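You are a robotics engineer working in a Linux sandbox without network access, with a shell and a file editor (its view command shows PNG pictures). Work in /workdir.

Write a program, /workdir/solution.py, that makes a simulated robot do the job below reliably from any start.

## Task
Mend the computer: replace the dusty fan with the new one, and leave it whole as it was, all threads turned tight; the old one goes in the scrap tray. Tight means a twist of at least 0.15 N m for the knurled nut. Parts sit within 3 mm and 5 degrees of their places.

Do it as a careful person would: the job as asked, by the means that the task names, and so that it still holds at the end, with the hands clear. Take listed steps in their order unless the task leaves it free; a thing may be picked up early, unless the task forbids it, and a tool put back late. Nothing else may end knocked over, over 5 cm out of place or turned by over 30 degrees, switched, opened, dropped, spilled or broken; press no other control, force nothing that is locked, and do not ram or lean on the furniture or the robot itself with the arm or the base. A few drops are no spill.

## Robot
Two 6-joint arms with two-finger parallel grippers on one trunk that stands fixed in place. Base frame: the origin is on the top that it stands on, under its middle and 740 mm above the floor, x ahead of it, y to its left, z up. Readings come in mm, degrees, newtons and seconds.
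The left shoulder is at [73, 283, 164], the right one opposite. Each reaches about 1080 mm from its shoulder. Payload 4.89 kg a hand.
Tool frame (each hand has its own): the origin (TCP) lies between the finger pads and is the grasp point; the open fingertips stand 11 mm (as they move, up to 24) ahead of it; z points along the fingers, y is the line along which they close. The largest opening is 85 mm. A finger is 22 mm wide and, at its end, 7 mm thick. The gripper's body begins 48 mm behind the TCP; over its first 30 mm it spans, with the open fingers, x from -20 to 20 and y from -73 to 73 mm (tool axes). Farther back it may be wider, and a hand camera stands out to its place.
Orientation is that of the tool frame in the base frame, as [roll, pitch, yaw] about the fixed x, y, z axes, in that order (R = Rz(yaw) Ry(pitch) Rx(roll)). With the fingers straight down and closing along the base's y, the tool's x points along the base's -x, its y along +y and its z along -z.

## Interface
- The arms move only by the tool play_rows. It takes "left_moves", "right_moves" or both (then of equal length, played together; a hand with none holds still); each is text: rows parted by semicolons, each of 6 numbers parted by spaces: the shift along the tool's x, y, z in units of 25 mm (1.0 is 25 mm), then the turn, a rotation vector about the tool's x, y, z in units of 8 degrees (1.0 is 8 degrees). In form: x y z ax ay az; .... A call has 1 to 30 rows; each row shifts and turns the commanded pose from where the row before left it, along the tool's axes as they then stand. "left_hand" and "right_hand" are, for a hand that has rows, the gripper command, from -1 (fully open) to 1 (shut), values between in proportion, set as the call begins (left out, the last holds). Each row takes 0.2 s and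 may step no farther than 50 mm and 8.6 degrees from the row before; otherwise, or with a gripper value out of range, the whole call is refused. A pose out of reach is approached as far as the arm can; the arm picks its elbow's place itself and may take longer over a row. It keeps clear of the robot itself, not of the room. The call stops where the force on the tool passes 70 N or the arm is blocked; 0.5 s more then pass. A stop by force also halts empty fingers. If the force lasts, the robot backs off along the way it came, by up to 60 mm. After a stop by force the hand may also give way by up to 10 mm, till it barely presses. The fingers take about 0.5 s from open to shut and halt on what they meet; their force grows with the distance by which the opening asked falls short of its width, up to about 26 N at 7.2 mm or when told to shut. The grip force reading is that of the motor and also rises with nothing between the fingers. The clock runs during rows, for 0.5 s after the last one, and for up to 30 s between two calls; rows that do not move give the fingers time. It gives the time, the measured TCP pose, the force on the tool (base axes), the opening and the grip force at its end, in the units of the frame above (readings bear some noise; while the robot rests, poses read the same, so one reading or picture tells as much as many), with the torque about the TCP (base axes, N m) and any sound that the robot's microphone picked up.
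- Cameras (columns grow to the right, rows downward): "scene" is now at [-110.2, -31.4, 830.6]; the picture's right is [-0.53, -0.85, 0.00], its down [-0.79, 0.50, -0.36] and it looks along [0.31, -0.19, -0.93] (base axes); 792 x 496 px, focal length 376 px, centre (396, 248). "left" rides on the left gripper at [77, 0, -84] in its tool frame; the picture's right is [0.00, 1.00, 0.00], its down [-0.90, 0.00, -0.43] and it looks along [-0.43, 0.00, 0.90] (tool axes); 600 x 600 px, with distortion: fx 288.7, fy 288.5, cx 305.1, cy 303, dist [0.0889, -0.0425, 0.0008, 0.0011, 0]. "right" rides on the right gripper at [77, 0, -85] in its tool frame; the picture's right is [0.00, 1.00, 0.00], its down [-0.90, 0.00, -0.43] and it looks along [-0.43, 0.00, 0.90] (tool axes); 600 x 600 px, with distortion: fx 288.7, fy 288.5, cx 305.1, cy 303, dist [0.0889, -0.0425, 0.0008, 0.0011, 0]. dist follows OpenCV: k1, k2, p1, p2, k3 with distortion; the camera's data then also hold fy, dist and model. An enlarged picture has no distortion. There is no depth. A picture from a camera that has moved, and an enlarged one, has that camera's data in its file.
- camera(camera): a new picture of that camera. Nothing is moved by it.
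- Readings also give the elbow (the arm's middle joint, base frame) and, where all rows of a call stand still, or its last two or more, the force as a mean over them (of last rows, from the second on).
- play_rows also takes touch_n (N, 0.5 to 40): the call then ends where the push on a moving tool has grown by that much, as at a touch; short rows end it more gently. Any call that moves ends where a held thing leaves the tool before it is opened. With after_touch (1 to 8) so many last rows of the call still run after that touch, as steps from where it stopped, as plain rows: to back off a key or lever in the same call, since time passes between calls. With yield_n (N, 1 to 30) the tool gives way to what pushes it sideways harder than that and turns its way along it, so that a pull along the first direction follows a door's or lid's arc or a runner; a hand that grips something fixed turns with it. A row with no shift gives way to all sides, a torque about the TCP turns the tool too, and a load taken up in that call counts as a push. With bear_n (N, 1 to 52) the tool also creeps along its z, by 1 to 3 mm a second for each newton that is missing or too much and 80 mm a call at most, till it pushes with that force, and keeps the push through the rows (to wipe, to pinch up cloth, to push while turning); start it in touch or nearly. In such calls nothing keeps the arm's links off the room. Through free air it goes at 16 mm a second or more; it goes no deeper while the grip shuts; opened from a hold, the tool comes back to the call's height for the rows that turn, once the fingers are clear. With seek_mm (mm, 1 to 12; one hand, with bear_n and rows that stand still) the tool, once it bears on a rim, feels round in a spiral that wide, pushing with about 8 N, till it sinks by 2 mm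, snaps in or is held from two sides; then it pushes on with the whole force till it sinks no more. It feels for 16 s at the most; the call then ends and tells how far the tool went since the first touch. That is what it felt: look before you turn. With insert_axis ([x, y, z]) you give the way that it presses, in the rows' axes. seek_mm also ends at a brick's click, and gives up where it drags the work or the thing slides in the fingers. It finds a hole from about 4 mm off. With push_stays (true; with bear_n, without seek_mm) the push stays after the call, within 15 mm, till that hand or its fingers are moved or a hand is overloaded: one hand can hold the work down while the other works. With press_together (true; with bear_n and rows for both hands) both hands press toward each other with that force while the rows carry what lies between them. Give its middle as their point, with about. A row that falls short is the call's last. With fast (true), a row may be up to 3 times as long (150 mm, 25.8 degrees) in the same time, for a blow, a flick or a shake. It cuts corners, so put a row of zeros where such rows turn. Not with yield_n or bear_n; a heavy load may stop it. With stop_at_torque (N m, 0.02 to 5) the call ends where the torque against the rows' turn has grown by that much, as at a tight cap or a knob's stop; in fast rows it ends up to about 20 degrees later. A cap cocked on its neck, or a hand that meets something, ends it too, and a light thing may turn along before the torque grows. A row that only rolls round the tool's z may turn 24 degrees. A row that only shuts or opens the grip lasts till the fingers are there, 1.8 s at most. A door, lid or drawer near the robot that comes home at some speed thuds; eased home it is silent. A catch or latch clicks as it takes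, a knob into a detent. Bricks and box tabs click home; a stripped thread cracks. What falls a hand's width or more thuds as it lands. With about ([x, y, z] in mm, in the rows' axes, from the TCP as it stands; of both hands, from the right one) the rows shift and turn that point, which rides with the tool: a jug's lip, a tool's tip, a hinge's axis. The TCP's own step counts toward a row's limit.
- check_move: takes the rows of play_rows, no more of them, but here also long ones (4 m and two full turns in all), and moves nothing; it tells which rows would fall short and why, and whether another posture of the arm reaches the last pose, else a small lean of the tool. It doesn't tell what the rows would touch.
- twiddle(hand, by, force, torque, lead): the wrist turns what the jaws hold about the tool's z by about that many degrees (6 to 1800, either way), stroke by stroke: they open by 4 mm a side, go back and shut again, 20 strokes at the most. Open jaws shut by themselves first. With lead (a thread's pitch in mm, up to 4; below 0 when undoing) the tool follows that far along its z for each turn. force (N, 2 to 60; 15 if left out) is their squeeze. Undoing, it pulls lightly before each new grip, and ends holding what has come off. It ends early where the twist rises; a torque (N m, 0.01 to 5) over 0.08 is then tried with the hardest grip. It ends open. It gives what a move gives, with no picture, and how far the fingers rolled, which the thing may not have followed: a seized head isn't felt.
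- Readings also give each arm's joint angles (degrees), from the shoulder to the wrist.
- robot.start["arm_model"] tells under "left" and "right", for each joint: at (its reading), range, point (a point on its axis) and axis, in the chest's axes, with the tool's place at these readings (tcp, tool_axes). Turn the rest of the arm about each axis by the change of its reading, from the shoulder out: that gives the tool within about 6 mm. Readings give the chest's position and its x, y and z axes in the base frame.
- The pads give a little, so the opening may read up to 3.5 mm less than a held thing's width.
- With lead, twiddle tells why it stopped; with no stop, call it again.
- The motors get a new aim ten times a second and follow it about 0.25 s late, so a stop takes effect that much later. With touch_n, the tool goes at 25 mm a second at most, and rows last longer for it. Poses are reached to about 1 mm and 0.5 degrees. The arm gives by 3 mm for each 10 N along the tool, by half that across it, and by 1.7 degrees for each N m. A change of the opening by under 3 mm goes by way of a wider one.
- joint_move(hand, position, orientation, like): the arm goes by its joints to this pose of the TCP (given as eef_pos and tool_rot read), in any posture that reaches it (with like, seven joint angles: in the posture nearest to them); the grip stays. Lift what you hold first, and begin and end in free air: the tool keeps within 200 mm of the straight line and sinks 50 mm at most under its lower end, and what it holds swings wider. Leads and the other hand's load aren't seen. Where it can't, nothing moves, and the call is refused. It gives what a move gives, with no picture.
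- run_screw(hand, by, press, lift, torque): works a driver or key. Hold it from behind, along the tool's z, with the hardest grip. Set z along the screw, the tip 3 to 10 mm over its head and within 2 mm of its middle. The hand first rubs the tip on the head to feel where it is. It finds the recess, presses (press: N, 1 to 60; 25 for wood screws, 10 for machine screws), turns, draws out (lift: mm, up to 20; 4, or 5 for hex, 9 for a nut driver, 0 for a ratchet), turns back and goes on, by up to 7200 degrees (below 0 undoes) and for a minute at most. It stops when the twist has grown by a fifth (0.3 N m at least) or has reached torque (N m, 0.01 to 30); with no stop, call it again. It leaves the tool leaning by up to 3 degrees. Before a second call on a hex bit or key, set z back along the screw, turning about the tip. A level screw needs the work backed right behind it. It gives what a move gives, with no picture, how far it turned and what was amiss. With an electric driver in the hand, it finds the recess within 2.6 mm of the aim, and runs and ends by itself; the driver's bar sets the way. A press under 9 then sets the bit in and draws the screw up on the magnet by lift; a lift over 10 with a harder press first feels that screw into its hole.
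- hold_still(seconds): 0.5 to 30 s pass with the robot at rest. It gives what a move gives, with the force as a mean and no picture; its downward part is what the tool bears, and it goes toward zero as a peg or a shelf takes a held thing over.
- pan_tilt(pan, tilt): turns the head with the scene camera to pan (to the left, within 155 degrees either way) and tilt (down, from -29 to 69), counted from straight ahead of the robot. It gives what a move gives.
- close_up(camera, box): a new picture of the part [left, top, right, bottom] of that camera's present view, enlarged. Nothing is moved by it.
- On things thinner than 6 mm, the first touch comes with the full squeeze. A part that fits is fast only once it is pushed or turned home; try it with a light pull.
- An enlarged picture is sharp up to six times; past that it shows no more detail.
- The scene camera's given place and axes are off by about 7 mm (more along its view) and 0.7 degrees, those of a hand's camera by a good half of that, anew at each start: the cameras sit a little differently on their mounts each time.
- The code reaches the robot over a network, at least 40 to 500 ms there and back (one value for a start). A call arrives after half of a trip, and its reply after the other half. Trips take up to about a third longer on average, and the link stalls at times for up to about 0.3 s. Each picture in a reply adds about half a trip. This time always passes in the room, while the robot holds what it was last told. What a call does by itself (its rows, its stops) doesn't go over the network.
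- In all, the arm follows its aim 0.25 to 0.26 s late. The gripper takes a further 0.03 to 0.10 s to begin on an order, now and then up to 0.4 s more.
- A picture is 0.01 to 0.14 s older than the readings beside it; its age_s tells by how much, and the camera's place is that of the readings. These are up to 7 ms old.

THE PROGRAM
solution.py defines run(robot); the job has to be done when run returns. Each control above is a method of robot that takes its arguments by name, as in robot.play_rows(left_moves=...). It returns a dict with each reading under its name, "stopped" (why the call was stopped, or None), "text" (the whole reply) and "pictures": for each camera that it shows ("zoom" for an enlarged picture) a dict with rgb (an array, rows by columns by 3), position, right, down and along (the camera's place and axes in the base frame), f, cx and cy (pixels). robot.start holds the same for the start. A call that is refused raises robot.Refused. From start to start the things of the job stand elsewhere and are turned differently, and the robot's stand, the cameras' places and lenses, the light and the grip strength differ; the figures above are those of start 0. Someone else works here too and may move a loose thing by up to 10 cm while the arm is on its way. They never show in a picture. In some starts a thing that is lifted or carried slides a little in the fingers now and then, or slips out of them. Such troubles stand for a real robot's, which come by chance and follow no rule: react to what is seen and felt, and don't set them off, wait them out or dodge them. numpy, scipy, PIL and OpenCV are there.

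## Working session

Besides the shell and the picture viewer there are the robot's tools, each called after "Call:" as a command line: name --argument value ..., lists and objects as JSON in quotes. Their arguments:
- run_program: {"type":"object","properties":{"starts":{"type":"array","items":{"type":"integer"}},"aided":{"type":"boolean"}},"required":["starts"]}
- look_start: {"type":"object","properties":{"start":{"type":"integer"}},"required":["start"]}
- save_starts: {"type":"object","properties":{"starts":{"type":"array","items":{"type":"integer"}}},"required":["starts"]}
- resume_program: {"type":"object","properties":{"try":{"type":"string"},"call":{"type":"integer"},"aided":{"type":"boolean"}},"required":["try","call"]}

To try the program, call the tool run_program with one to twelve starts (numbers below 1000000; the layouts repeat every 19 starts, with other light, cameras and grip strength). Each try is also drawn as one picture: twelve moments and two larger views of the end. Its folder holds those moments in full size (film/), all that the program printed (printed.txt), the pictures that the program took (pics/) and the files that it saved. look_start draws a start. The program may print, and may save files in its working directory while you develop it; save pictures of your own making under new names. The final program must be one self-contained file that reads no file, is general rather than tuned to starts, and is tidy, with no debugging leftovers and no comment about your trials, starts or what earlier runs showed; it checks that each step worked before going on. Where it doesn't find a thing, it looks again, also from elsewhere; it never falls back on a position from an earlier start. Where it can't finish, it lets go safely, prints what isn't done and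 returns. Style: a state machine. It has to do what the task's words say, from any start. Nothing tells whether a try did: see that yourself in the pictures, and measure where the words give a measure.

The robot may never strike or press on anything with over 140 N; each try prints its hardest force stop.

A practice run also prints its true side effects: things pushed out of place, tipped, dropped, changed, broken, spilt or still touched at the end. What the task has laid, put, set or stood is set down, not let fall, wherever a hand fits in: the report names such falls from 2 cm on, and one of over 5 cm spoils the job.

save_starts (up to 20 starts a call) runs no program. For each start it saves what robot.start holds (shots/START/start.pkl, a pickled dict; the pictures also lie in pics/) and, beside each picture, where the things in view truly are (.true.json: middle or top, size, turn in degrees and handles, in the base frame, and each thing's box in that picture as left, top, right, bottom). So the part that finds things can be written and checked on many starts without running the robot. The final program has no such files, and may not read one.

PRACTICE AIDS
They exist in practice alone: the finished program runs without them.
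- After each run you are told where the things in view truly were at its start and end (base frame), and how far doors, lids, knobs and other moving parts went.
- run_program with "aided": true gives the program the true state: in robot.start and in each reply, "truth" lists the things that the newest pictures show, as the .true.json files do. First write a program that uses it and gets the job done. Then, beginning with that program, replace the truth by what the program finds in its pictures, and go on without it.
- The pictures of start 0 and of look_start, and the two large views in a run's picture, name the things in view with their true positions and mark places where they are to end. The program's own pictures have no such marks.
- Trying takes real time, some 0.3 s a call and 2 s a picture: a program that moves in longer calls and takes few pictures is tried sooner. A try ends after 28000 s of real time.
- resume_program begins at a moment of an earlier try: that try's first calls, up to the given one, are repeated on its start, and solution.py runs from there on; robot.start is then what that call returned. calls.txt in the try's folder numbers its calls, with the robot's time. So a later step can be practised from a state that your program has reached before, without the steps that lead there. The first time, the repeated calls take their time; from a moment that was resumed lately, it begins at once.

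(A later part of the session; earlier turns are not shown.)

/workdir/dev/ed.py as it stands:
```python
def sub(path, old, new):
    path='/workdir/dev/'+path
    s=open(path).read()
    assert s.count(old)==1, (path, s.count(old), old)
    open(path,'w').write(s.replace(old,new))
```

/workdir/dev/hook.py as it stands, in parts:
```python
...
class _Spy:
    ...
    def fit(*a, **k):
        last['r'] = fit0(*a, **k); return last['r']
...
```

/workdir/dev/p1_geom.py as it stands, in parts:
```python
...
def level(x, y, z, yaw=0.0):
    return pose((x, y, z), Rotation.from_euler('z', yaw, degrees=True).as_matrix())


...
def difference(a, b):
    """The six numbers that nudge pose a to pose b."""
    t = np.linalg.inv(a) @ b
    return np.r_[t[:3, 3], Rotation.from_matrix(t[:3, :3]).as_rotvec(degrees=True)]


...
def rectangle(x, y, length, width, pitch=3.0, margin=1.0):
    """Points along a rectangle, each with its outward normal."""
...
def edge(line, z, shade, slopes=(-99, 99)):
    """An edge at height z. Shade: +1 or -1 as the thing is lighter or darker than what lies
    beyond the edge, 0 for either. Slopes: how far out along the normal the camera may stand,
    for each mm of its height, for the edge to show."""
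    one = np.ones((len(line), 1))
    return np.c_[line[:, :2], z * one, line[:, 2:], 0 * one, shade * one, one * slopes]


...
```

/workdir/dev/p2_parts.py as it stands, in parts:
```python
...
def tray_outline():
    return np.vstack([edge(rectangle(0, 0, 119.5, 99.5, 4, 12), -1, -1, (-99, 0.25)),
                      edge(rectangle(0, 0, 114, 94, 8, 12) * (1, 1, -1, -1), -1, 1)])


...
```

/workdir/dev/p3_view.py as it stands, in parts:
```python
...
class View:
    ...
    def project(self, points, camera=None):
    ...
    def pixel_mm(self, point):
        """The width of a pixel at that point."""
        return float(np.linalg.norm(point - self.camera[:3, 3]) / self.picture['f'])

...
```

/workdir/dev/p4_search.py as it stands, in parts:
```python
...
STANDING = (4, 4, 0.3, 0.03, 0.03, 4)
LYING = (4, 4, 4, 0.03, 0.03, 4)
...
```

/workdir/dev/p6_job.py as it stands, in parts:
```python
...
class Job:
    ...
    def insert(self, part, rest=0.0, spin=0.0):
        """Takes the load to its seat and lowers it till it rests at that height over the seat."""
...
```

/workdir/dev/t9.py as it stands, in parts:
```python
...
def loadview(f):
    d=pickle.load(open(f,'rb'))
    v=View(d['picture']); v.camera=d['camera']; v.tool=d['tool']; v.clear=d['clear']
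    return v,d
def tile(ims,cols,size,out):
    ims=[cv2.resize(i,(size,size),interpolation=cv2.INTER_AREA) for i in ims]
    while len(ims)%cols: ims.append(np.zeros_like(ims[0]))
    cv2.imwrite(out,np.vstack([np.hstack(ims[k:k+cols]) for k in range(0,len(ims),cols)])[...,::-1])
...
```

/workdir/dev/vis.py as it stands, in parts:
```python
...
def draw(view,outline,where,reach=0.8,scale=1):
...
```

```bash
cd /workdir/dev; cat p6_job.py
```

```text
# ---------------------------------------------------------------- the job

class State(Enum):
    SURVEY = 'find the computer, the new fan and the tray'
    CALIBRATE = 'measure the computer and the hand camera'
    UNSCREW = 'unscrew the nut'
    STOW_NUT = 'put the nut aside'
    STOW_DUCT = 'put the duct aside'
    SCRAP_FAN = 'put the dusty fan in the scrap tray'
    FIT_FAN = 'fit the new fan'
    FIT_DUCT = 'fit the duct'
    FIT_NUT = 'set the nut on its stud'
    RUN_NUT = 'run the nut down'
    TIGHTEN = 'tighten the nut'
    INSPECT = 'look the work over'
    DONE = 'done'


TRIES = 8                   # of one state
DUCT_HEIGHT = 53.0          # of the seated duct's top over the table
THREAD = 5.0                # the length over which the nut is threaded
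STROKE = 300.0              # degrees of the last joint in one turn of the hand
TIGHT = 0.25                # N m at which tightening ends
LOOKOUT = hand_at(400, 420, 400, 180)
WORK_AREA = (280, -20)
HEAD_AIMS = ((-10, 69), (-45, 66), (25, 66))
# Where the hand stands to measure the computer: x, y, z and yaw in its frame, and the hand's pitch.
MEASURING_POSES = ((0, 30, 175, 270, 0), (-30, 18, 105, 0, 15), (0, 18, 78, 270, -15),
                   (25, 30, 80, 180, 0), (-10, 0, 80, 115, 0))


class Job:
    def __init__(self, robot):
        self.robot = robot
        self.arm, self.spare = Arm(robot, 'left'), Arm(robot, 'right')
        self.lens = View(robot.start['pictures']['left'])
        self.mount = self.nominal_mount = np.linalg.inv(self.arm.pose) @ self.lens.camera
        self.bare = None
        self.tries = 0

        fan = dict(size=(50, 50, 15), period=90, grip_height=9, open_gap=66, seat=pose((FAN_X, 0, -3)), entry=10)
        self.computer = Thing('computer', computer_outline(), looks_like_computer, (180, 150, 23), 360,
                              middle=(2.4, 17.9, -19.6))
        self.tray = Thing('scrap tray', tray_outline(), looks_like_tray, (120, 100, 26), 180)
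        self.nut = Thing('nut', nut_outline(), looks_like_nut, (25, 25, 14), 0, grip_height=14, open_gap=42,
                         seat=pose((STUD_X, 0, 14)), entry=11, seated=True)
        self.duct = Thing('duct', duct_outline(), looks_like_duct, (113, 57, 14), 360, grip_height=8.5,
                          open_gap=72, seat=pose(), entry=14, seated=True)
        self.old_fan = Thing('dusty fan', fan_outline(0), has_dusty_label, seated=True, **fan)
        self.new_fan = Thing('new fan', fan_outline(-1), has_blue_label, **fan)
        self.things = (self.computer, self.tray, self.nut, self.duct, self.old_fan, self.new_fan)

    # ------------------------------------------------------------ seeing

    @property
    def table(self):
        return 0.0 if self.computer.where is None else self.computer.where[2, 3] - DUCT_HEIGHT

    def look(self, points=None):
        """A picture from the hand: enlarged round these points, else whole; the fingers left out."""
        if points is None:
            picture = self.robot.camera(camera='left')['pictures']['left']
        else:
            at = np.clip(self.lens.project(points, self.arm.pose @ self.mount), 0, 600)
            half = float(np.clip(np.ptp(at, axis=0).max() / 2 + 8, 60, 230))
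            middle = np.clip((at.min(0) + at.max(0)) / 2, half, 600 - half)
            box = np.r_[middle - half, middle + half].round().astype(int).tolist()
            picture = self.robot.close_up(camera='left', box=box)['pictures']['zoom']
        view = View(picture, self.arm.pose, self.mount)
        inner, tip = self.arm.gap / 2, fingertips(self.arm.gap)
        for side in (-1, 1):
            root = corners((-12, 12), (side * inner, side * (inner + 20)), (tip - 38,))
            finger = corners((-11.5, 11.5), (side * (inner - 0.5), side * (inner + 9)), (tip + 0.5,))
            knuckle = corners((-20, 20), (side * 5, side * 75), (-50,))
            view.hide(place(view.tool, np.r_[root, finger]))
            view.hide(place(view.tool, np.r_[root, knuckle]))
        view.hide(place(view.tool, corners((-22, 22), (-60, 60), (-48, -70))))
        return view

    def overview(self, pan, tilt):
        self.robot.pan_tilt(pan=pan, tilt=tilt)
        return View(self.robot.camera(camera='scene')['pictures']['scene'])

    def sight(self, view, thing, around, half):
        """Notes where the thing is if the picture shows it within half (mm) of a pose."""
        spread = STANDING if thing is self.computer else LYING
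        where = track(view, thing, around, spread) if half < 50 else None
        if where is None:
            where = detect(view, thing, level(*around[:3, 3], yaw_of(around)), half, spread)
        if where is not None:
            thing.where = where
        return where is not None

    def on_table(self, thing, x, y):
        """The pose of a thing that stands there, taking it to be half way between table and board."""
        height = DUCT_HEIGHT if thing is self.computer else thing.size[2] + 5
        return level(x, y, self.table + height)

    def hover(self, where, height, yaws=()):
        """Takes the hand to a place from which its camera sees that pose."""
        x, y, z = where[:3, 3]
        for back in (0, 30):
            for yaw in (*yaws, yaw_of(self.arm.aim), 180, 90, 45, 135, 225, 270):
                goal = hand_at(x, y, z + height + back, yaw) @ pose((back, 0, 0))
                if self.arm.reaches(*self.way(goal, pace=150)):
                    return self.travel(goal)
        raise Setback('no place to look from is in reach')

    def seen_close(self, thing):
        self.hover(thing.where, 50 + thing.size[0] / 4)
        view = self.look(thing.box(thing.where, 35))
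        if not self.sight(view, thing, thing.where, 35):
            return False
        if thing is self.new_fan:
            thing.where = read_label(view, thing.where)
        return True

    def find(self, thing):
        """Measures a thing from close by, looking wider and from elsewhere if it isn't where it was."""
        last = thing.where
        if last is not None:
            if self.seen_close(thing):
                return
            self.hover(last, 150)
            around = self.on_table(thing, *last[:2, 3])
            if self.sight(self.look(), thing, around, 140) and self.seen_close(thing):
                return
        for aim in HEAD_AIMS:
            self.withdraw()
            if self.sight(self.overview(*aim), thing, self.on_table(thing, *WORK_AREA), 360) \
                    and self.seen_close(thing):
                return
        for x, y in ((220, 130), (220, -80), (230, -270), (420, -220), (420, 0)):
            around = self.on_table(thing, x, y)
            self.hover(around, 220)
            if self.sight(self.look(), thing, around, 170) and self.seen_close(thing):
                return
        thing.where = last
        raise Setback(f'the {thing.name} is nowhere to be seen')

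    def see_with_load(self, target):
        """Measures, in one picture, how the load sits in the fingers and where its target stands."""
        arm, part = self.arm, self.arm.load
        view = self.look(np.r_[target.box(target.where), part.box(arm.pose @ arm.held, 8)])
        where = track(view, part, view.tool @ arm.held, HELD, (5.0, 3.0, 1.5, 0.8))
        if where is None:
            raise Setback(f'the {part.name} sits askew in the fingers')
        arm.held = np.linalg.inv(view.tool) @ where
        view.hide(part.box(where, 1))
        if not self.sight(view, target, target.where, 35):
            view = self.look()
            view.hide(part.box(where, 1))
            if not self.sight(view, target, target.where, 130):
                raise Setback(f'the {target.name} is not where it was')

    def map_table(self, view):
        """Notes, for places on the table, how far it is from there to anything else."""
        step, half = 4, (300, 440)
        rgb, clear = view.plan(level(*WORK_AREA, 0), half, step)
        light = rgb.mean(2) + 1
        tint = rgb / light[..., None]
        grey = clear & (np.ptp(tint, axis=2) < 0.3) & (light > 0.5 * np.percentile(light[clear], 90))
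        bare = grey & (np.abs(tint - np.median(tint[grey], axis=0)).max(2) < 0.08)
        room = cv2.distanceTransform(np.pad(bare, 1).astype(np.uint8), cv2.DIST_L2, 5)[1:-1, 1:-1] * step
        y, x = np.indices(room.shape) * step
        self.bare = np.c_[(x - half[0] + WORK_AREA[0]).ravel(), (y - half[1] + WORK_AREA[1]).ravel(),
                          np.zeros(room.size), room.ravel()]

    # ------------------------------------------------------------ moving about

    def lowest(self, tool):
        """The lowest height at which the TCP may pass there, with its load if it has one."""
        arm = self.arm
        under = fingertips(0) + 12
        if arm.load:
            under = max(fingertips(arm.gap), -arm.load.box(pose(rotation=arm.aim[:3, :3]) @ arm.held)[:, 2].min())
        to_case = self.computer.distance(tool[:3, 3])
        inside = np.abs(place(np.linalg.inv(self.computer.where), tool[:3, 3])[:2]) - (57, 29)
        to_duct = np.linalg.norm(np.maximum(inside, 0))
        return self.table + under + max(33, 42 - max(0, to_case - 70), 72 - max(0, to_duct - 70))

    def way(self, goal, pace):
        """Poses to the goal, or to the lowest safe place over it. A load is kept as low as is safe."""
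        def lifted(tool, exactly=False):
            by = self.lowest(tool) - tool[2, 3]
            return raised(tool, by if exactly or by > 0 else 0)

        arm, start = self.arm, lifted(self.arm.aim)
        across = arm.between(start, lifted(goal), pace, 8 if pace < 50 else 45)
        if arm.load:
            start = lifted(start, exactly=True)
        return arm.between(arm.aim, start, pace / 2) + [lifted(tool, bool(arm.load)) for tool in across]

    def travel(self, goal, gap=None):
        poses = self.way(goal, 15 if self.arm.load else 30)
        self.arm.follow(poses + poses[-1:], gap)

    def withdraw(self):
        """Takes the hand straight up and out of the scene camera's way."""
        if apart(self.arm.aim, LOOKOUT) > 5:
            self.arm.move(raised(self.arm.aim, max(0, LOOKOUT[2, 3] - self.arm.aim[2, 3])), 45)
            self.arm.move(LOOKOUT, 45, gap=85)

    def come_over(self, where):
        """Brings the hand, at its present height, over a pose."""
        self.arm.move(hand_at(*where[:2, 3], self.arm.aim[2, 3], 180), 45)

    def park_spare_arm(self):
        """Draws the right arm in and swings it round behind its base."""
        arm = self.spare
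        heading = arm.heading(arm.pose)
        if abs(heading + 135) > 5:
            pivot = level(*arm.base, 0, heading)
            arm.move(pose(place(pivot, (380, WRIST_OFFSET, 600)), arm.aim[:3, :3]), 45)
            tucked = np.linalg.inv(pivot) @ arm.aim
            angles = np.linspace(heading, -135, int(abs(heading + 135) / 6.5) + 2)[1:]
            arm.follow([level(*arm.base, 0, angle) @ tucked for angle in angles])

    # ------------------------------------------------------------ picking up and setting down

    def finger_room(self, part, tool):
        """How far the open fingers stay from the other things with the hand at that pose."""
        inner = part.open_gap / 2
        prints = place(tool, corners((-11, 0, 11), (-inner - 14, -inner, inner, inner + 14), (0,)))
        rooms = [thing.distance(prints).min() for thing in self.things
                 if thing is not part and thing.where is not None and not thing.seated
                 and thing.distance(part.where[:3, 3]) > 0]
        return min(rooms, default=np.inf)

    def choose_grasp(self, part, turns):
        """The best of these turns of the hand, from the part's x, to take it by."""
        def tool_at(turn):
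            return part.where @ level(0, 0, part.grip_height, turn) @ DOWNWARD

        def demerit(turn):
            tool = tool_at(turn)
            swing = abs(self.arm.wrist(tool) - self.arm.wrist(self.arm.aim))
            return -min(self.finger_room(part, tool), 3), part is self.new_fan and turn % 180 > 0, swing

        ranked = sorted(turns, key=demerit)
        skip = self.blocked % len(ranked)
        for turn in ranked[skip:] + ranked[:skip]:
            if self.arm.reaches(*self.way(tool_at(turn), pace=150), tool_at(turn)):
                return turn
        raise Setback(f'the {part.name} is out of reach')

    def pick(self, part, turns):
        """Takes a part by one of these turns of the hand. False if the hold is too poor for fitting."""
        arm = self.arm
        if part.seated:
            self.find(self.computer)
            part.where = self.computer.where @ part.seat
        else:
            self.find(part)
        turn = self.choose_grasp(part, turns)
        grasp = level(0, 0, part.grip_height, turn) @ DOWNWARD
        self.travel(part.where @ grasp, gap=part.open_gap)

        def look_again():
            expected = part.where
            if not self.sight(self.look(part.box(expected, 20)), part, expected, 20) \
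                    or apart(expected, part.where) > 6 or abs(wrap(yaw_of(expected) - yaw_of(part.where))) > 10:
                raise Setback(f'the {part.name} has moved')

        depth = fingertips(part.open_gap) - part.grip_height + 5
        if arm.feel(raised(part.where @ grasp, depth)[2, 3] - arm.pose[2, 3], 6, 5) > 3:
            raise Setback(f'something is in the way over the {part.name}')
        look_again()
        arm.settle(raised(part.where @ grasp, depth))
        short = arm.feel((part.where @ grasp)[2, 3] - arm.pose[2, 3], 6)
        look_again()
        if short > 2.5:
            self.blocked += 1
            if short > 7 or self.blocked < 2:
                raise Setback(f'the fingers find no room beside the {part.name}')
        arm.settle(raised(part.where @ grasp, short + 1 if short > 2.5 else 0))
        arm.grip(0)
        if abs(arm.gap - part.size[1]) > 3.5:
            raise Setback(f'the fingers have missed the {part.name}')
        self.take_hold(part, turn)
        return short <= 2.5

    def take_hold(self, part, turn):
        """Notes the part as held, squared up by the fingers, and lifts it off what it stands on."""
        arm = self.arm
        x, _, z = place(np.linalg.inv(arm.pose), part.where[:3, 3])
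        arm.load, arm.held = part, pose((x, 0, z)) @ DOWNWARD @ level(0, 0, 0, -turn)
        self.blocked = 0
        if part.seated and arm.feel(part.entry + 3, 12, 3) > 4:
            arm.release(part.open_gap)
            raise Setback(f'the {part.name} sticks')
        part.seated = False

    def set_down(self, goal):
        """Lowers the load till it stands at about that pose, and lets go."""
        arm, part = self.arm, self.arm.load
        to_go = goal[2, 3] - (arm.pose @ arm.held)[2, 3]
        if arm.feel(to_go + 8, 6, 4) > 3 or not 1 < arm.feel(-16, 4) < 15:
            raise Setback(f'the {part.name} meets no support where it should')
        part.where = arm.pose @ arm.held
< truncated lines 303-306 >
...are table near the computer, on the side away from the working arm."""
        spots, room = self.bare[:, :3], self.bare[:, 3]
        for thing in self.things:
            if thing is not part and thing.where is not None and not thing.seated:
                room = np.minimum(room, thing.distance(spots) - 25)
        offset = spots[:, :2] - self.computer.where[:2, 3]
        lacking = np.maximum(0, 50 + part.size[0] / 4 - room)
        cost = np.hypot(*offset.T) + 20 * lacking + 5 * np.maximum(0, offset[:, 1]) + 5 * np.maximum(0, -offset[:, 0])
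        x, y, _ = spots[cost.argmin()]
        return level(x, y, self.table + part.size[2], yaw_of(self.computer.where))

    def put_aside(self):
        arm, part = self.arm, self.arm.load
        goal = self.free_spot(part)
        for turn in (0, 180) if part.period else (yaw_of(arm.aim @ arm.held) - yaw_of(goal), 270):
            tool = goal @ level(0, 0, 0, turn) @ np.linalg.inv(arm.held)
            if arm.reaches(*self.way(tool, pace=150), tool):
                self.travel(tool)
                self.set_down(goal)
                self.travel(arm.aim)
                if not self.sight(self.look(part.box(part.where, 20)), part, part.where, 20):
                    raise Setback(f'the {part.name} is not where it was put')
                return
        raise Setback(f'no free place for the {part.name} is in reach')

    def fetch(self, part, turns):
        """Takes a part by a hold that is fit for seating it, moving it to a free place first if need be."""
        for _ in range(2):
            if self.pick(part, turns) and (not part.period or abs(self.arm.held[1, 1]) > 0.9):
                return
            self.put_aside()
        raise Setback(f'the {part.name} gives no good hold')

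    def insert(self, part, rest=0.0, spin=0.0):
        """Takes the load to its seat and lowers it till it rests at that height over the seat."""
        arm = self.arm

        def tool_at(height):
            return raised(self.computer.where @ part.seat @ level(0, 0, 0, spin), height) @ np.linalg.inv(arm.held)

        def over_seat():
            return (arm.pose @ arm.held)[2, 3] - (self.computer.where @ part.seat)[2, 3]

        for _ in range(4):
            self.travel(tool_at(0))
            self.see_with_load(self.computer)
            if apart(arm.pose, tool_at(0)) > 4:
                continue
            arm.settle(tool_at(over_seat()))
            if arm.feel(part.entry + 4 - over_seat(), 6, 4) > 3:
                continue
            self.see_with_load(self.computer)
            if apart(arm.pose, tool_at(0)) > 4:
                continue
            arm.settle(tool_at(part.entry + 3))
            arm.feel(rest - 2.5 - over_seat(), 6)
            if over_seat() > rest + 2:
                arm.seek()
            if over_seat() < rest + 2:
                part.where = arm.pose @ arm.held
                return arm.release(part.open_gap)
            arm.feel(part.entry + 4 - over_seat(), 12, 3)
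        raise Setback(f"the {part.name} won't go into its seat")

    def check_seated(self, part):
        """Looks whether a part sits in its seat."""
        view = self.look(self.computer.box(self.computer.where))
        if not self.sight(view, self.computer, self.computer.where, 35):
            raise Setback('the computer is not where it was')
        seat = self.computer.where @ part.seat
        where = track(view, part, seat, FREE if part.period else LYING, (5.0, 3.0, 1.5, 0.8))
        error = np.full(6, np.inf) if where is None else difference(seat, where)
        part.seated = np.linalg.norm(error[:3]) < 2.3 and np.linalg.norm(error[3:]) < 3.5
        part.where = seat if where is None else where
        if not part.seated:
            raise Setback(f'the {part.name} is not in its seat')

    def place_in_tray(self):
        """The fan's pose in the tray that leaves most room round it and the fingers, and is in reach."""
        arm, tray = self.arm, self.tray
        reach = 31 + 13
        outer = np.r_[self.old_fan.box(arm.held), corners((-11, 11), (-reach, reach), (0,))]
        options = []
        for x, y in corners((0, -9, 9, -18, 18), (0, -7, 7, -14, 14), (0,))[:, :2]:
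            for turn in range(0, 360, 15):
                goal = tray.where @ level(x, y, 4 + 15 - tray.size[2], turn)
                tool = goal @ np.linalg.inv(arm.held)
                room = -tray.distance(place(tool, outer)).max() - 4
                swing = abs(arm.wrist(tool) - arm.wrist(arm.aim))
                if room > 2:
                    options.append((0.02 * swing + 0.1 * np.hypot(x, y) - min(room, 12), goal, tool))
        for _, goal, tool in sorted(options, key=lambda option: option[0]):
            if arm.reaches(*self.way(tool, pace=150), tool):
                return goal
        raise Setback('the tray is out of reach')

    # ------------------------------------------------------------ the nut

    def nut_rise(self):
        """How far the nut stands over its seat."""
        view = self.look(self.computer.box(self.computer.where))
        if not self.sight(view, self.computer, self.computer.where, 35):
            raise Setback('the computer is not where it was')
        seat = self.computer.where @ self.nut.seat
        where = track(view, self.nut, raised(seat, 2.5), (0.05, 0.05, 4, 0.03, 0.03, 0.03))
        if where is None:
            return None
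        self.nut.where = where
        return where[2, 3] - seat[2, 3]

    def straddle_nut(self, wrist):
        """Brings the open fingers round the nut on its stud, with the last joint at that angle.
        Gives the nut's height over its seat, or None if it isn't on the stud."""
        arm, nut = self.arm, self.nut

        def tool_at(rise):
            top = raised(self.computer.where @ nut.seat, rise)
            return hand_at(*top[:2, 3], top[2, 3] + nut.grip_height, arm.yaw_for(top, wrist))

        if apart(arm.pose, tool_at(0)) < 5 and arm.pose[2, 3] < tool_at(10)[2, 3]:
            arm.grip(nut.open_gap)
            arm.roll(arm.wrist(arm.aim) - wrist)
        else:
            self.find(self.computer)
            self.travel(tool_at(0), gap=nut.open_gap)
        for _ in range(3):
            rise = self.nut_rise()
            if rise is None:
                return None
            height = arm.pose[2, 3] - tool_at(rise)[2, 3]
            if apart(arm.pose, tool_at(0)) > 5:
                break
            arm.settle(tool_at(rise + (height if height > 3 else 0)))
            if height <= 3:
                return rise
            arm.feel(-height, 6, 3)
        raise Setback("the fingers don't get round the nut")

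    def grip_nut(self, gap=0):
        self.arm.grip(gap)
        if abs(self.arm.gap - self.nut.size[1]) > 3.5:
            raise Setback('the fingers have missed the nut')

    # ------------------------------------------------------------ states: each gives the next one

    def survey(self):
        self.park_spare_arm()
        self.withdraw()
        whole = Thing('computer', np.vstack([self.computer.outline, self.duct.outline]), looks_like_computer,
                      self.computer.size, 360)
        for aim in HEAD_AIMS:
            view = self.overview(*aim)
            self.computer.where = detect(view, whole, level(*WORK_AREA, DUCT_HEIGHT), 360, STANDING)
            if self.computer.where is not None:
                self.map_table(view)
                for thing in (self.new_fan, self.tray):
                    self.sight(view, thing, self.on_table(thing, *WORK_AREA), 360)
                return State.CALIBRATE
        raise Setback('the computer is nowhere to be seen')

    def calibrate(self):
        outline = np.vstack([self.computer.outline, self.duct.outline,
                             shifted(self.nut.outline, self.nut.seat[:3, 3])])
        whole = Thing('computer', outline, looks_like_computer, self.computer.size, 360, self.computer.middle)
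        where, sightings = self.computer.where, []
        self.withdraw()
        self.come_over(where)
        for stand in MEASURING_POSES:
            goal = where @ hand_at(*stand)
            if not self.arm.reaches(goal):
                continue
            self.arm.move(goal)
            self.arm.grip(85)
            view = self.look(whole.box(where, 20))
            own = detect(view, whole, level(*where[:3, 3], yaw_of(where)), 25 if sightings else 50, FREE, 10)
            if own is not None:
                sightings.append(Matches(view, outline, own, 0.8))
                self.mount, where = solve_mount(sightings, self.nominal_mount, where)
        worst = max((np.median(np.abs(m.misses(where, m.view.tool @ self.mount))) for m in sightings),
                    default=np.inf)
        if len(sightings) < 4 or worst > 0.3:
            self.mount = self.nominal_mount
            raise Setback("the pictures of the computer don't agree", State.SURVEY)
        self.computer.where = level(*where[:3, 3], yaw_of(where))
        return State.UNSCREW

    def unscrew(self):
        arm, nut, last = self.arm, self.nut, None
        for _ in range(12):
            rise = self.straddle_nut(-STROKE / 2)
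            if rise is None:
                raise Setback('the nut is not on its stud')
            self.grip_nut()
            arm.roll(-STROKE)
            may_be_off = rise > THREAD - 1.1 or (last is not None and rise - last < 0.3)
            if may_be_off:
                start, nut.where = arm.aim, arm.pose @ DOWNWARD @ pose((0, 0, -nut.grip_height))
                if arm.feel(6, 4, 1) < 2.5:
                    nut.seated, nut.where = False, arm.pose @ DOWNWARD @ pose((0, 0, -nut.grip_height))
                    self.take_hold(nut, 0)
                    return State.STOW_NUT
                arm.move(start)
            last = rise
        raise Setback("the nut doesn't come off")

    def stow_nut(self):
        if not self.arm.load:
            self.pick(self.nut, range(0, 360, 30))
        self.put_aside()
        return State.STOW_DUCT

    def stow_duct(self):
        self.pick(self.duct, (0, 180))
        self.put_aside()
        return State.SCRAP_FAN

    def scrap_fan(self):
        arm, fan, tray = self.arm, self.old_fan, self.tray
        self.find(tray)
        self.pick(fan, (0, 180) if fan.seated else (0, 90, 180, 270))
        for _ in range(4):
            goal, expected = self.place_in_tray(), tray.where
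            self.travel(goal @ np.linalg.inv(arm.held))
            self.see_with_load(tray)
            if apart(expected, tray.where) < 3 and apart(arm.pose @ arm.held, goal) < 4:
                break
        else:
            raise Setback("the tray doesn't stay put")
        fan.open_gap = 62
        self.set_down(goal)
        self.check_scrapped()
        return State.INSPECT if self.new_fan.seated else State.FIT_FAN

    def check_scrapped(self):
        fan, tray = self.old_fan, self.tray
        self.find(tray)
        view = self.look(tray.box(tray.where, 10))
        if not self.sight(view, fan, raised(tray.where, -7), 50) or tray.distance(fan.box(fan.where)).max() > 0 \
                or fan.where[2, 3] > tray.where[2, 3]:
            raise Setback('the dusty fan is not in the tray', State.SCRAP_FAN)

    def fit_part(self, part, turns):
        self.find(self.computer) if self.tries else None
        self.fetch(part, turns)
        self.insert(part)
        self.travel(self.arm.aim)
        self.check_seated(part)

    def fit_fan(self):
        self.fit_part(self.new_fan, (0, 90, 180, 270))
        return State.FIT_DUCT

    def fit_duct(self):
        self.fit_part(self.duct, (0, 180))
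        return State.FIT_NUT

    def fit_nut(self):
        arm, nut = self.arm, self.nut
        self.fetch(nut, range(0, 360, 30))
        arm.held = pose(arm.held[:3, 3]) @ DOWNWARD
        self.insert(nut, rest=THREAD, spin=yaw_of(arm.aim) - yaw_of(self.computer.where))
        return State.RUN_NUT

    def run_nut(self):
        for _ in range(12):
            rise = self.straddle_nut(STROKE / 2)
            if rise is None:
                raise Setback('the nut is not on its stud', State.FIT_NUT)
            if rise < 0.5:
                return State.TIGHTEN
            self.grip_nut(21.5)
            self.arm.roll(STROKE, bear_n=4, stop_at_torque=0.08)
        raise Setback("the nut doesn't run down")

    def tighten(self):
        stops = 0
        for _ in range(6):
            rise = self.straddle_nut(60)
            if rise is None or rise > 0.9:
                raise Setback('the nut is not down on the duct', State.RUN_NUT)
            if stops == 2:
                self.nut.seated = True
                return State.INSPECT
            self.grip_nut()
            before = self.arm.wrist(self.arm.pose)
            stopped = not self.arm.roll(120, 4, stop_at_torque=TIGHT if stops == 0 else 0.2)
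            turned = before - self.arm.wrist(self.arm.pose)
            stops = stops + 1 if stopped and (stops == 0 or turned < 25) else 0
        raise Setback("the nut doesn't get tight")

    def inspect(self):
        self.check_scrapped()
        self.find(self.computer)
        self.check_seated(self.duct)
        self.check_seated(self.nut)
        self.withdraw()
        return State.DONE

    # ------------------------------------------------------------ the machine

    def let_go(self):
        """Leaves the hand empty and clear: a load goes to a free place."""
        for _ in range(3):
            try:
                if self.arm.load:
                    self.put_aside()
                else:
                    self.arm.grip(min(85, self.arm.gap + 12))
                    if self.computer.where is not None:
                        self.travel(self.arm.aim)
                return
            except (Setback, self.robot.Refused) as trouble:
                print(f'While letting go: {trouble.args[0]}.')

    def work(self):
        state, failures = State.SURVEY, dict.fromkeys(State, 0)
        self.blocked = 0
        while state is not State.DONE and failures[state] < TRIES:
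            self.tries = failures[state]
            try:
                state = getattr(self, state.name.lower())()
            except (Setback, self.robot.Refused) as trouble:
                print(f'Trying to {state.value}: {trouble.args[0]}.')
                failures[state] += 1
                self.let_go()
                if isinstance(trouble, Setback) and len(trouble.args) > 1:
                    state = trouble.args[1]
        if state is State.DONE:
            print('The fan is replaced, the computer is whole and the nut is tight.')
            return
        states = list(State)
        print('Not done: ' + '; '.join(left.value for left in states[states.index(state):-1]) + '.')
        try:
            self.withdraw()
        except (Setback, self.robot.Refused) as trouble:
            print(f'While drawing back: {trouble.args[0]}.')


def run(robot):
    Job(robot).work()
```

```bash
cd /workdir/dev; sed -n 295,312p p6_job.py; cat ed.py; cat sum.sh; cat t9.py t10.py t11.py; ls; ls ../runs | tail -50
```

```text
    def set_down(self, goal):
        """Lowers the load till it stands at about that pose, and lets go."""
        arm, part = self.arm, self.arm.load
        to_go = goal[2, 3] - (arm.pose @ arm.held)[2, 3]
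        if arm.feel(to_go + 8, 6, 4) > 3 or not 1 < arm.feel(-16, 4) < 15:
            raise Setback(f'the {part.name} meets no support where it should')
        part.where = arm.pose @ arm.held
        arm.release(part.open_gap)

    def free_spot(self, part):
        """A pose on the bare table near the computer, on the side away from the working arm."""
        spots, room = self.bare[:, :3], self.bare[:, 3]
        for thing in self.things:
            if thing is not part and thing.where is not None and not thing.seated:
                room = np.minimum(room, thing.distance(spots) - 25)
        offset = spots[:, :2] - self.computer.where[:2, 3]
        lacking = np.maximum(0, 50 + part.size[0] / 4 - room)
def sub(path, old, new):
    path='/workdir/dev/'+path
    s=open(path).read()
    assert s.count(old)==1, (path, s.count(old), old)
    open(path,'w').write(s.replace(old,new))
#!/bin/sh
# states only where something happened
for r in "$@"; do echo "#### $r"; grep -E "^==|^Trying|^While|^Not done|seek_mm|left the tool|sound|heard|Error|^MOVED${X:+|$X}" $r/printed.txt | sed "s/{'camera': 'left', 'box'://; s/stopped in row/STOP/; s/^ *//" | cut -c1-${W:-130} | awk '/^==/{st=$2; next}{print st": " $0}' | uniq; done
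import sys,pickle,glob
sys.path.insert(0,'/workdir/dev')
from vis import *
import vis
def loadview(f):
    d=pickle.load(open(f,'rb'))
    v=View(d['picture']); v.camera=d['camera']; v.tool=d['tool']; v.clear=d['clear']
    return v,d
def tile(ims,cols,size,out):
    ims=[cv2.resize(i,(size,size),interpolation=cv2.INTER_AREA) for i in ims]
    while len(ims)%cols: ims.append(np.zeros_like(ims[0]))
    cv2.imwrite(out,np.vstack([np.hstack(ims[k:k+cols]) for k in range(0,len(ims),cols)])[...,::-1])
if __name__=='__main__':
    ims=[]
    for f in ['runs/021_start12/view_109_scrap_tray.pkl','runs/021_start12/view_138_scrap_tray.pkl']:
        v,d=loadview(f); t=d['truth']['scrap tray']
        ims.append(draw(v,tray_outline(),level(*t['centre'][:2],26,t['yaw'])))
    v,d=loadview('runs/021_start12/view_311_nut.pkl')
    im=draw(v,nut_outline(),d['where'],scale=4); u=(v.project(d['where'][:3,3])*4).astype(int)
    ims.append(im[u[1]-300:u[1]+300,u[0]-300:u[0]+300])
    tile(ims,3,620,'/tmp/m.png')
import sys; sys.path.insert(0,'/workdir/dev')
from t9 import *
np.set_printoptions(suppress=True,precision=2,linewidth=200)
V=[]
for f in sorted(glob.glob('runs/021_start*/view_*scrap_tray.pkl')):
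    v,d=loadview(f); t=d['truth'].get('scrap tray')
    if t and d['tool'] is not None and (len(V)<8 or 'start12' not in f): V.append((f,v,level(*t['centre'][:2],26,t['yaw'])))
def model(p):
    L,W,zt,Lb,Wb,zb,Li,Wi,zi=p; zb=-25; zi=-0.5
    return np.vstack([edge(rectangle(0,0,119.5,99.5,4,12)*(L/119.5,W/99.5,1,1),zt,-1,(-99,0)),edge(rectangle(0,0,119.5,99.5,4,12)*(Lb/119.5,Wb/99.5,1,1),zb,-1,(0.1,99)),
       edge(rectangle(0,0,114,94,4,12)*(Li/114,Wi/94,-1,-1),zi,1,(-99,0.0))])
p=np.array([119.2,98.2,-.5,117,97,-25,114,94,-1.])
poses=[w for _,_,w in V]
for it,reach in enumerate((3,2,1.2,0.8)):
    out=model(p); out=np.c_[out,np.arange(len(out))]
    Ms=[Matches(v,out,w,reach) for (_,v,_),w in zip(V,poses)]
    def res(x):
        o=model(x[:9]); r=[]
        for k,m in enumerate(Ms):
            m.points[:,:3]=o[m.points[:,9].astype(int),:3]
            a,b,c=x[9+3*k:12+3*k]
            r+= [softened(m.misses(V[k][2]@level(a,b,0,c)),reach/3),np.array([a,b,c])/0.7]
        return np.concatenate(r)
    x=least_squares(res,np.r_[p,np.zeros(3*len(V))] if it==0 else x,max_nfev=15).x; p=x[:9]
    poses=[V[k][2]@level(*x[9+3*k:11+3*k],0,x[11+3*k]) for k in range(len(V))]
    print(reach,p,len(V))
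o=model(p); n=len(rectangle(0,0,119.5,99.5,4,12))
for (f,v,w0),w in zip(V,poses):
    s=[]
    for part in (o[:n],o[n:2*n],o[2*n:]):
        if len(showing(part,w,v))==0: s.append('-');continue
        m=Matches(v,part,w,1.2); s.append('%d/%d'%((np.abs(m.misses(w))<max(.45,.7*m.pixel)).sum() if len(m.points) else 0,m.in_view))
    print(f[9:25],s,end=' | ')
import sys; sys.path.insert(0,'/workdir/dev')
from t9 import *
np.set_printoptions(suppress=True,precision=1,linewidth=200)
DOWN=pose(rotation=np.diag([1.0,-1,-1]))
def nut2(rh=2.5,near=True):
    o=[nut_outline(),edge(circle(0,0,rh,12,hole=True),0,0)]
    if near: o.append(edge(circle(0,0,11.4,32),0,0,(0.15,99)))
    return np.vstack(o)
for f in sorted(glob.glob('runs/021_start*/view_*_nut.pkl')):
    v,d=loadview(f); t=d['truth']['knurled nut']
    s='%s true z %.0f tilt %s'%(f[9:25],t['centre'][2]+7,t['tilt'])
    for o in (nut_outline(),nut2(2.3,False),nut2(2.3)):
        w,sh,n=fit(v,o,d['where'],HELD,(3,1.5,.8))
        s+=' | z %.1f tilt %.1f sh %.2f %s'%(w[2,3],tilt_of(w),sh,difference(DOWN,np.linalg.inv(v.tool)@w)[[0,2,4]])
    print(s)
base.py
build.sh
ed.py
hook.py
layouts.py
mont.py
p1_geom.py
p2_parts.py
p3_view.py
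p4_search.py
p5_arm.py
p6_job.py
reach.py
stats.py
sum.sh
t0.py
t1.py
t10.py
t11.py
t2.py
t3.py
t4.py
t5.py
t6.py
t7.py
t8.py
t9.py
util.py
vis.py
002_start9
003_start9
004_start9
005_start9
006_start9
007_start9
008_start9
009_start9
010_start9
011_start9
012_start9
013_start9
014_start17
015_start17
016_start11
016_start4
017_start9
018_start0
018_start16
018_start17
018_start3
019_start0
019_start16
019_start17
019_start3
020_start0
020_start1
020_start10
020_start2
020_start5
020_start6
020_start7
020_start8
021_start11
021_start12
021_start13
021_start14
021_start15
021_start18
```

```bash
cd /workdir/dev; python3 - <<'E'
from ed import sub
sub('p2_parts.py', '''    return np.vstack([edge(rectangle(0, 0, 119.5, 99.5, 4, 12), -1, -1, (-99, 0.25)),
                      edge(rectangle(0, 0, 114, 94, 8, 12) * (1, 1, -1, -1), -1, 1)])
''', '''    return np.vstack([edge(rectangle(0, 0, 119.3, 98.3, 4, 12), -0.6, -1, (-99, 0)),
                      edge(rectangle(0, 0, 114, 96.2, 6, 12) * (1, 1, -1, -1), -0.5, 1, (-99, 0)),
                      edge(rectangle(0, 0, 118, 96, 12, 12), -25, -1, (0.1, 99))])
''')
E
cd /workdir; cat > dev/t12.py <<'E'
import sys; sys.path.insert(0,'/workdir/dev')
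from t9 import *
np.set_printoptions(suppress=True,precision=1,linewidth=200)
for f in sorted(glob.glob('runs/02*_start*/view_*scrap_tray.pkl')):
    v,d=loadview(f); t=d['truth'].get('scrap tray')
    if not t: continue
    w0=level(*t['centre'][:2],26,t['yaw'])
    s=f[5:25]+(' hand' if d['tool'] is not None else ' scene')
    for sp in (STANDING,LYING):
        w,sh,n=fit(v,tray_outline(),w0@level(2,-1.5,0,1),sp,(5,3,1.5,.8))
        s+=' | %s sh %.2f n %d'%(difference(w0,w)[[0,1,2,5]],sh,n)
    print(s)
E
cat dev/vis.py | head -30; python3 dev/t12.py
```

```text
import os
DEBUG=False
_d=os.path.dirname(__file__)
for _f in ('p1_geom','p2_parts','p3_view','p4_search'):
    if os.path.exists(f'{_d}/{_f}.py'): exec(compile(open(f'{_d}/{_f}.py').read(),f'{_d}/{_f}.py','exec'))
def draw(view,outline,where,reach=0.8,scale=1):
    im=cv2.resize(view.picture['rgb'],None,fx=scale,fy=scale,interpolation=cv2.INTER_CUBIC)
    cl=cv2.resize(view.clear,None,fx=scale,fy=scale,interpolation=cv2.INTER_NEAREST)==0
    im[cl]=(im[cl]*0.6+np.array([60,0,60])).astype(np.uint8)
    m=Matches(view,outline,where,reach)
    for u in view.project(place(where,showing(outline,where,view)[:,:3])): cv2.circle(im,tuple(((u+.5)*scale-.5).round().astype(int).tolist()),1,(255,0,0),-1)
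    if len(m.points):
        ok=np.abs(m.misses(where))<max(0.45,0.7*m.pixel)
        for u in view.project(place(where,m.points[ok,:3])): cv2.circle(im,tuple(((u+.5)*scale-.5).round().astype(int).tolist()),1,(0,255,0),-1)
    return im
def desc(T): return '%s yaw %.2f tilt %.2f'%(T[:3,3].round(2),yaw_of(T),tilt_of(T))
021_start11/view_119 hand | [-0.2  0.4  0.3  0.3] sh 1.00 n 110 | [-0.2  0.4  0.3  0.3] sh 1.00 n 110
021_start11/view_137 hand | [-0.1 -0.2  0.3  0.4] sh 0.77 n 73 | [-0.1 -0.3  0.4  0.5] sh 0.73 n 73
021_start11/view_139 hand | [-0.2 -0.2  0.1  0.3] sh 0.74 n 81 | [-0.2 -0.2  0.1  0.3] sh 0.74 n 81
021_start11/view_150 hand | [-0.1  0.5  0.3  0.3] sh 0.94 n 98 | [-0.1  0.5  0.3  0.3] sh 0.94 n 98
021_start11/view_166 hand | [-0.   0.1  0.3  0.4] sh 0.74 n 73 | [-0.   0.   0.4  0.4] sh 0.78 n 73
021_start11/view_172 hand | [-0.2  0.3  0.5  0.3] sh 0.94 n 108 | [ 0.2  2.2 -2.3  0.2] sh 0.79 n 109
021_start11/view_325 hand | [-0.2  0.4  0.3  0.3] sh 0.83 n 93 | [ 0.7  1.5 -2.4  0.3] sh 0.66 n 93
021_start12/view_109 hand | [-0.1  0.8  0.3 -0.2] sh 1.00 n 101 | [-0.3 -0.8 -4.9 -0.2] sh 0.75 n 101
021_start12/view_111 hand | [-0.4 -2.3  0.  -0.3] sh 0.70 n 101 | [-5.1 -0.6 -9.4 -0.1] sh 0.83 n 101
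021_start12/view_115 scene | [-3.1 -5.3 -0.   0.5] sh 0.83 n 108 | [-2.7 -4.3 -2.1  0.7] sh 0.81 n 108
021_start12/view_117 hand | [-0.3 -0.4  0.4 -0.2] sh 0.67 n 109 | [ 0.6  0.1 -2.9 -0.3] sh 0.94 n 109
021_start12/view_138 hand | [ 0.1  0.   0.6 -0.3] sh 0.77 n 81 | [ 0.1 -0.   0.7 -0.3] sh 0.77 n 81
021_start12/view_140 hand | [ 0.1  0.3  0.5 -0.3] sh 0.75 n 79 | [-0.2 -0.9  1.8 -0.3] sh 0.81 n 77
021_start12/view_151 hand | [-0.1  0.9  0.4 -0.2] sh 1.00 n 97 | [-0.5 -0.7 -4.6 -0.2] sh 0.77 n 99
021_start12/view_153 hand | [-0.1 -2.3 -0.1 -0.2] sh 0.71 n 101 | [-4.9 -0.7 -8.9 -0.1] sh 0.84 n 101
021_start12/view_157 scene | [-3.1 -5.3 -0.   0.5] sh 0.84 n 108 | [-2.7 -4.4 -2.   0.5] sh 0.81 n 108
021_start12/view_159 hand | [-0.3 -0.5  0.5 -0.2] sh 0.66 n 109 | [ 0.7  0.1 -3.  -0.2] sh 0.93 n 109
021_start12/view_171 hand | [ 0.2 -0.3  0.4 -0.3] sh 0.78 n 78 | [-0.1 -0.7  0.6  0.4] sh 0.81 n 78
021_start12/view_173 hand | [-0.2 -0.5  0.3  0.4] sh 0.66 n 77 | [-0.1 -0.5  0.4  0.4] sh 0.70 n 77
021_start12/view_184 hand | [ 0.4 -0.2 -2.2 -0.3] sh 0.91 n 99 | [ 0.4 -0.1 -2.5 -0.3] sh 0.92 n 99
021_start12/view_195 hand | [-0.2 -0.5  0.4  0.5] sh 0.73 n 82 | [-0.2 -0.6  0.5  0.5] sh 0.73 n 82
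021_start12/view_207 hand | [-0.1 -2.8  0.7 -0.3] sh 0.89 n 98 | [ 0.7 -0.  -2.6 -0.2] sh 0.92 n 100
021_start12/view_221 hand | [-0.4 -0.4  0.4  0.5] sh 0.76 n 80 | [-0.4 -0.4  0.5  0.5] sh 0.75 n 79
021_start12/view_232 hand | [-0.1 -2.8  0.8 -0.2] sh 0.90 n 101 | [ 0.7 -0.2 -2.5 -0.2] sh 0.91 n 99
021_start12/view_243 hand | [-0.1 -0.   0.4 -0.2] sh 0.78 n 83 | [-0.1 -0.   0.5 -0.2] sh 0.80 n 84
021_start12/view_249 hand | [ 0.   0.4  0.7 -0.3] sh 0.79 n 97 | [-0.   0.2  0.8 -0.2] sh 0.70 n 98
021_start12/view_414 hand | [-0.1  0.2  0.8 -0.2] sh 0.72 n 89 | [ 0.4 -0.1 -2.7 -0.3] sh 0.90 n 89
021_start13/view_109 hand | [ 0.5  0.4 -0.1 -0.2] sh 0.94 n 101 | [ 0.5  0.4 -0.1 -0.2] sh 0.94 n 101
021_start13/view_111 hand | [ 0.7  0.7 -0.5 -0.1] sh 0.96 n 101 | [ 0.7  0.7 -0.9 -0.1] sh 0.98 n 101
021_start13/view_113 hand | [ 0.6  0.3 -0.1 -0.2] sh 0.85 n 109 | [ 0.6  0.3 -0.1 -0.2] sh 0.85 n 109
021_start13/view_130 hand | [ 0.6 -0.5 -0.1 -0.2] sh 0.73 n 79 | [ 0.6 -0.3 -0.3 -0.2] sh 0.69 n 78
021_start13/view_136 hand | [ 0.6 -0.2 -0.1 -0.2] sh 0.88 n 107 | [ 0.6 -0.2 -0.1 -0.2] sh 0.89 n 107
021_start13/view_281 hand | [ 0.4 -0.3 -0.1 -0.3] sh 0.80 n 94 | [ 0.4 -0.3 -0.1 -0.3] sh 0.80 n 94
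021_start14/view_105 hand | [ 0.   0.8 -0.4 -0.2] sh 0.99 n 101 | [ 0.   0.8 -0.4 -0.3] sh 1.00 n 101
021_start14/view_107 hand | [ 0.2  1.5 -0.8 -0.3] sh 1.00 n 101 | [ 0.1  1.5 -1.3 -0.4] sh 1.00 n 101
021_start14/view_109 hand | [ 0.4  0.6 -0.2 -0.3] sh 1.00 n 109 | [ 0.4  0.6 -0.2 -0.3] sh 1.00 n 109
021_start14/view_122 hand | [-0.1 -0.8 -0.2 -0.3] sh 0.70 n 76 | [-0.1  0.3 -0.3 -0.4] sh 0.78 n 76
021_start14/view_128 hand | [ 0.5  0.2  0.2 -0.3] sh 0.87 n 106 | [ 0.5  0.2  0.2 -0.3] sh 0.87 n 106
021_start14/view_307 hand | [ 0.2  0.2 -0.3 -0.4] sh 0.86 n 94 | [ 0.2  0.2 -0.3 -0.4] sh 0.87 n 94
021_start15/view_103 hand | [-0.4  0.7 -0.1 -0.5] sh 1.00 n 97 | [-0.4  0.7 -0.1 -0.5] sh 1.00 n 97
021_start15/view_119 hand | [-0.3 -0.9 -0.3 -0.5] sh 0.78 n 69 | [-0.3 -3.1 -0.3 -0.5] sh 0.72 n 69
021_start15/view_125 hand | [-0.3  0.3 -0.1 -0.6] sh 0.84 n 100 | [-0.3  0.3 -0.1 -0.5] sh 0.83 n 100
021_start15/view_270 hand | [-0.2  0.7 -0.1 -0.6] sh 0.95 n 96 | [-0.2  0.7 -0.1 -0.6] sh 0.96 n 96
021_start18/view_128 hand | [ 0.7  0.5 -0.1 -0.3] sh 0.97 n 99 | [ 0.7  0.5 -0.1 -0.3] sh 0.97 n 99
021_start18/view_148 hand | [ 0.2  0.1 -0.1 -0.3] sh 0.81 n 72 | [ 0.2  0.1 -0.1 -0.3] sh 0.83 n 72
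021_start18/view_150 hand | [ 0.4  0.1 -0.1 -0.3] sh 0.82 n 73 | [ 0.4  0.  -0.1 -0.3] sh 0.82 n 73
021_start18/view_156 hand | [ 0.5  0.4  0.2 -0.3] sh 0.95 n 98 | [ 0.5  0.3  0.3 -0.2] sh 0.92 n 98
021_start18/view_336 hand | [ 0.1  0.3  0.2 -0.3] sh 0.94 n 97 | [ 0.1  0.3  0.2 -0.3] sh 0.95 n 97
```

```bash
cd /workdir; cat > dev/t13.py <<'E'
import sys; sys.path.insert(0,'/workdir/dev')
from t9 import *
ims=[]
for f in ['runs/021_start12/view_111_scrap_tray.pkl','runs/021_start12/view_207_scrap_tray.pkl','runs/021_start14/view_107_scrap_tray.pkl']:
    v,d=loadview(f); t=d['truth']['scrap tray']
    im=draw(v,tray_outline(),level(*t['centre'][:2],26,t['yaw']),scale=2)
    ims.append(im)
tile(ims,3,640,'/tmp/m.png')
E
python3 dev/t13.py
```

```text
(no output)
```

View /tmp/m.png

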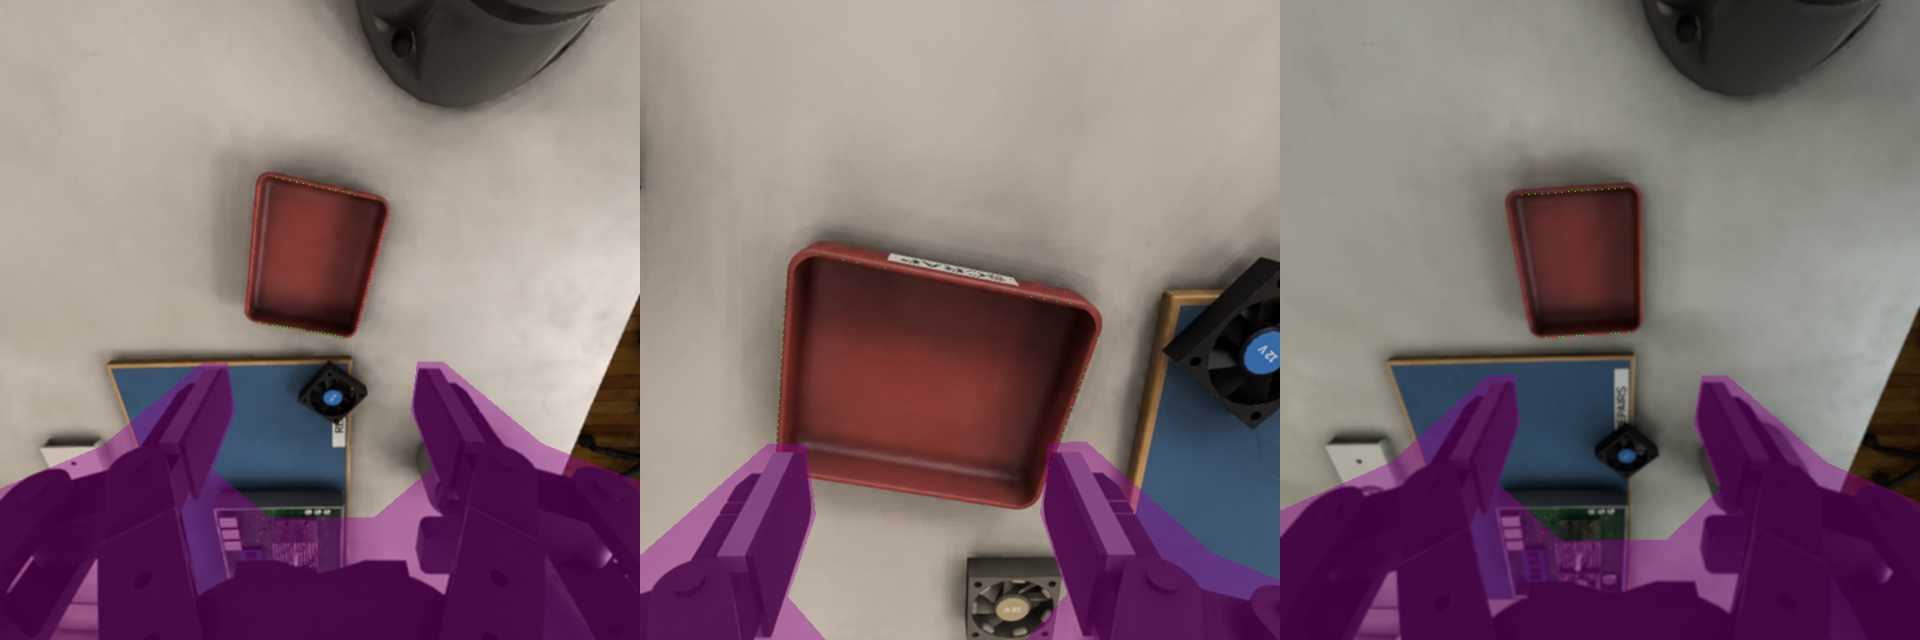

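```bash
cd /workdir; cat > dev/t14.py <<'E'
import sys; sys.path.insert(0,'/workdir/dev')
from t9 import *
np.set_printoptions(suppress=True,precision=1,linewidth=200)
ims=[]
fs=sorted(glob.glob('runs/021_start*/view_*_nut.pkl'))[:8]
for f in fs:
    v,d=loadview(f)
    im=cv2.resize(v.picture['rgb'],None,fx=4,fy=4,interpolation=cv2.INTER_CUBIC); u=(v.project(d['where'][:3,3])*4).astype(int)
    r=int(22/v.pixel_mm(d['where'][:3,3])*4)
    im=im[max(0,u[1]-r):u[1]+r,max(0,u[0]-r):u[0]+r]
    ims.append((255*(im/255.)**0.6).astype(np.uint8))
tile(ims,4,420,'/tmp/m.png')
E
python3 dev/t14.py; grep -n "slipped" -B6 runs/019_start17/printed.txt | cut -c1-220
```

```text
139-      #101 close_up {'camera': 'left', 'box': [136, 154, 503, 520]}
140-    see duct ok: [195.6  32.3  53.4] yaw -90.4 tilt 0.1 share 0.94 n 173 | true [195.0, 33.0, 46.0] -91.0 tilt 0
141-      #102 t=162 rows3 {'left_hand': 1.0} -> [195.4, 32.5, 61.6] [179.7, -0.2, -90.3] F[-0.6, 0.5, 0.0] Tz0.01 gap 56.9 j6 141 
142-      #103 t=164 rows6 {'touch_n': 12} -> [194.4, 33.1, 79.1] [179.7, -0.2, -90.3] F[0.5, 0.1, -0.1] Tz-0.01 gap 56.9 j6 141 
143-      #104 t=170 rows23  -> [448.6, -84.0, 55.3] [-179.9, -0.2, -90.3] F[-0.2, -0.2, -0.8] Tz-0.01 gap 56.9 j6 130 
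144-      #105 t=172 rows7 {'touch_n': 6} -> [447.5, -84.6, 38.0] [180.0, -0.1, -90.3] F[-1.7, -0.6, 7.4] Tz0.03 gap 21.4 j6 130 ['stopped in row 7 (left hand): the force on the tool changed by as much as was asked; the 
145:Trying to put the duct aside: the duct has slipped out of the fingers.
--
270-      #183 t=278 rows6 {'touch_n': 6} -> [447.9, -82.8, 22.6] [-179.5, -0.4, 89.5] F[-0.4, -0.8, 0.2] Tz-0.02 gap 72.1 j6 -50 
271-      #184 close_up {'camera': 'left', 'box': [141, 157, 502, 518]}
272-    see duct ok: [448.7 -82.9  14. ] yaw -90.3 tilt 0.2 share 0.96 n 193 | true [449.0, -83.0, 7.0] -91.0 tilt 0
273-      #185 t=279 rows2  -> [448.6, -82.4, 22.4] [-179.5, -0.4, 89.4] F[-0.2, -0.3, 0.2] Tz-0.02 gap 72.1 j6 -50 
274-      #186 t=280 rows3 {'left_hand': 1.0} -> [448.6, -82.4, 22.5] [-179.5, -0.4, 89.5] F[0.8, 0.1, 0.4] Tz0.04 gap 56.5 j6 -50 
275-      #187 t=284 rows25  -> [351.8, -36.9, 62.9] [-179.9, -0.1, 89.5] F[0.6, 0.4, 0.4] Tz0.01 gap 0.0 j6 -47 ['stopped in row 14 (left hand): the held thing left the tool; the commanded pose is now the measured one']
276:Trying to fit the duct: the duct has slipped out of the fingers.
```

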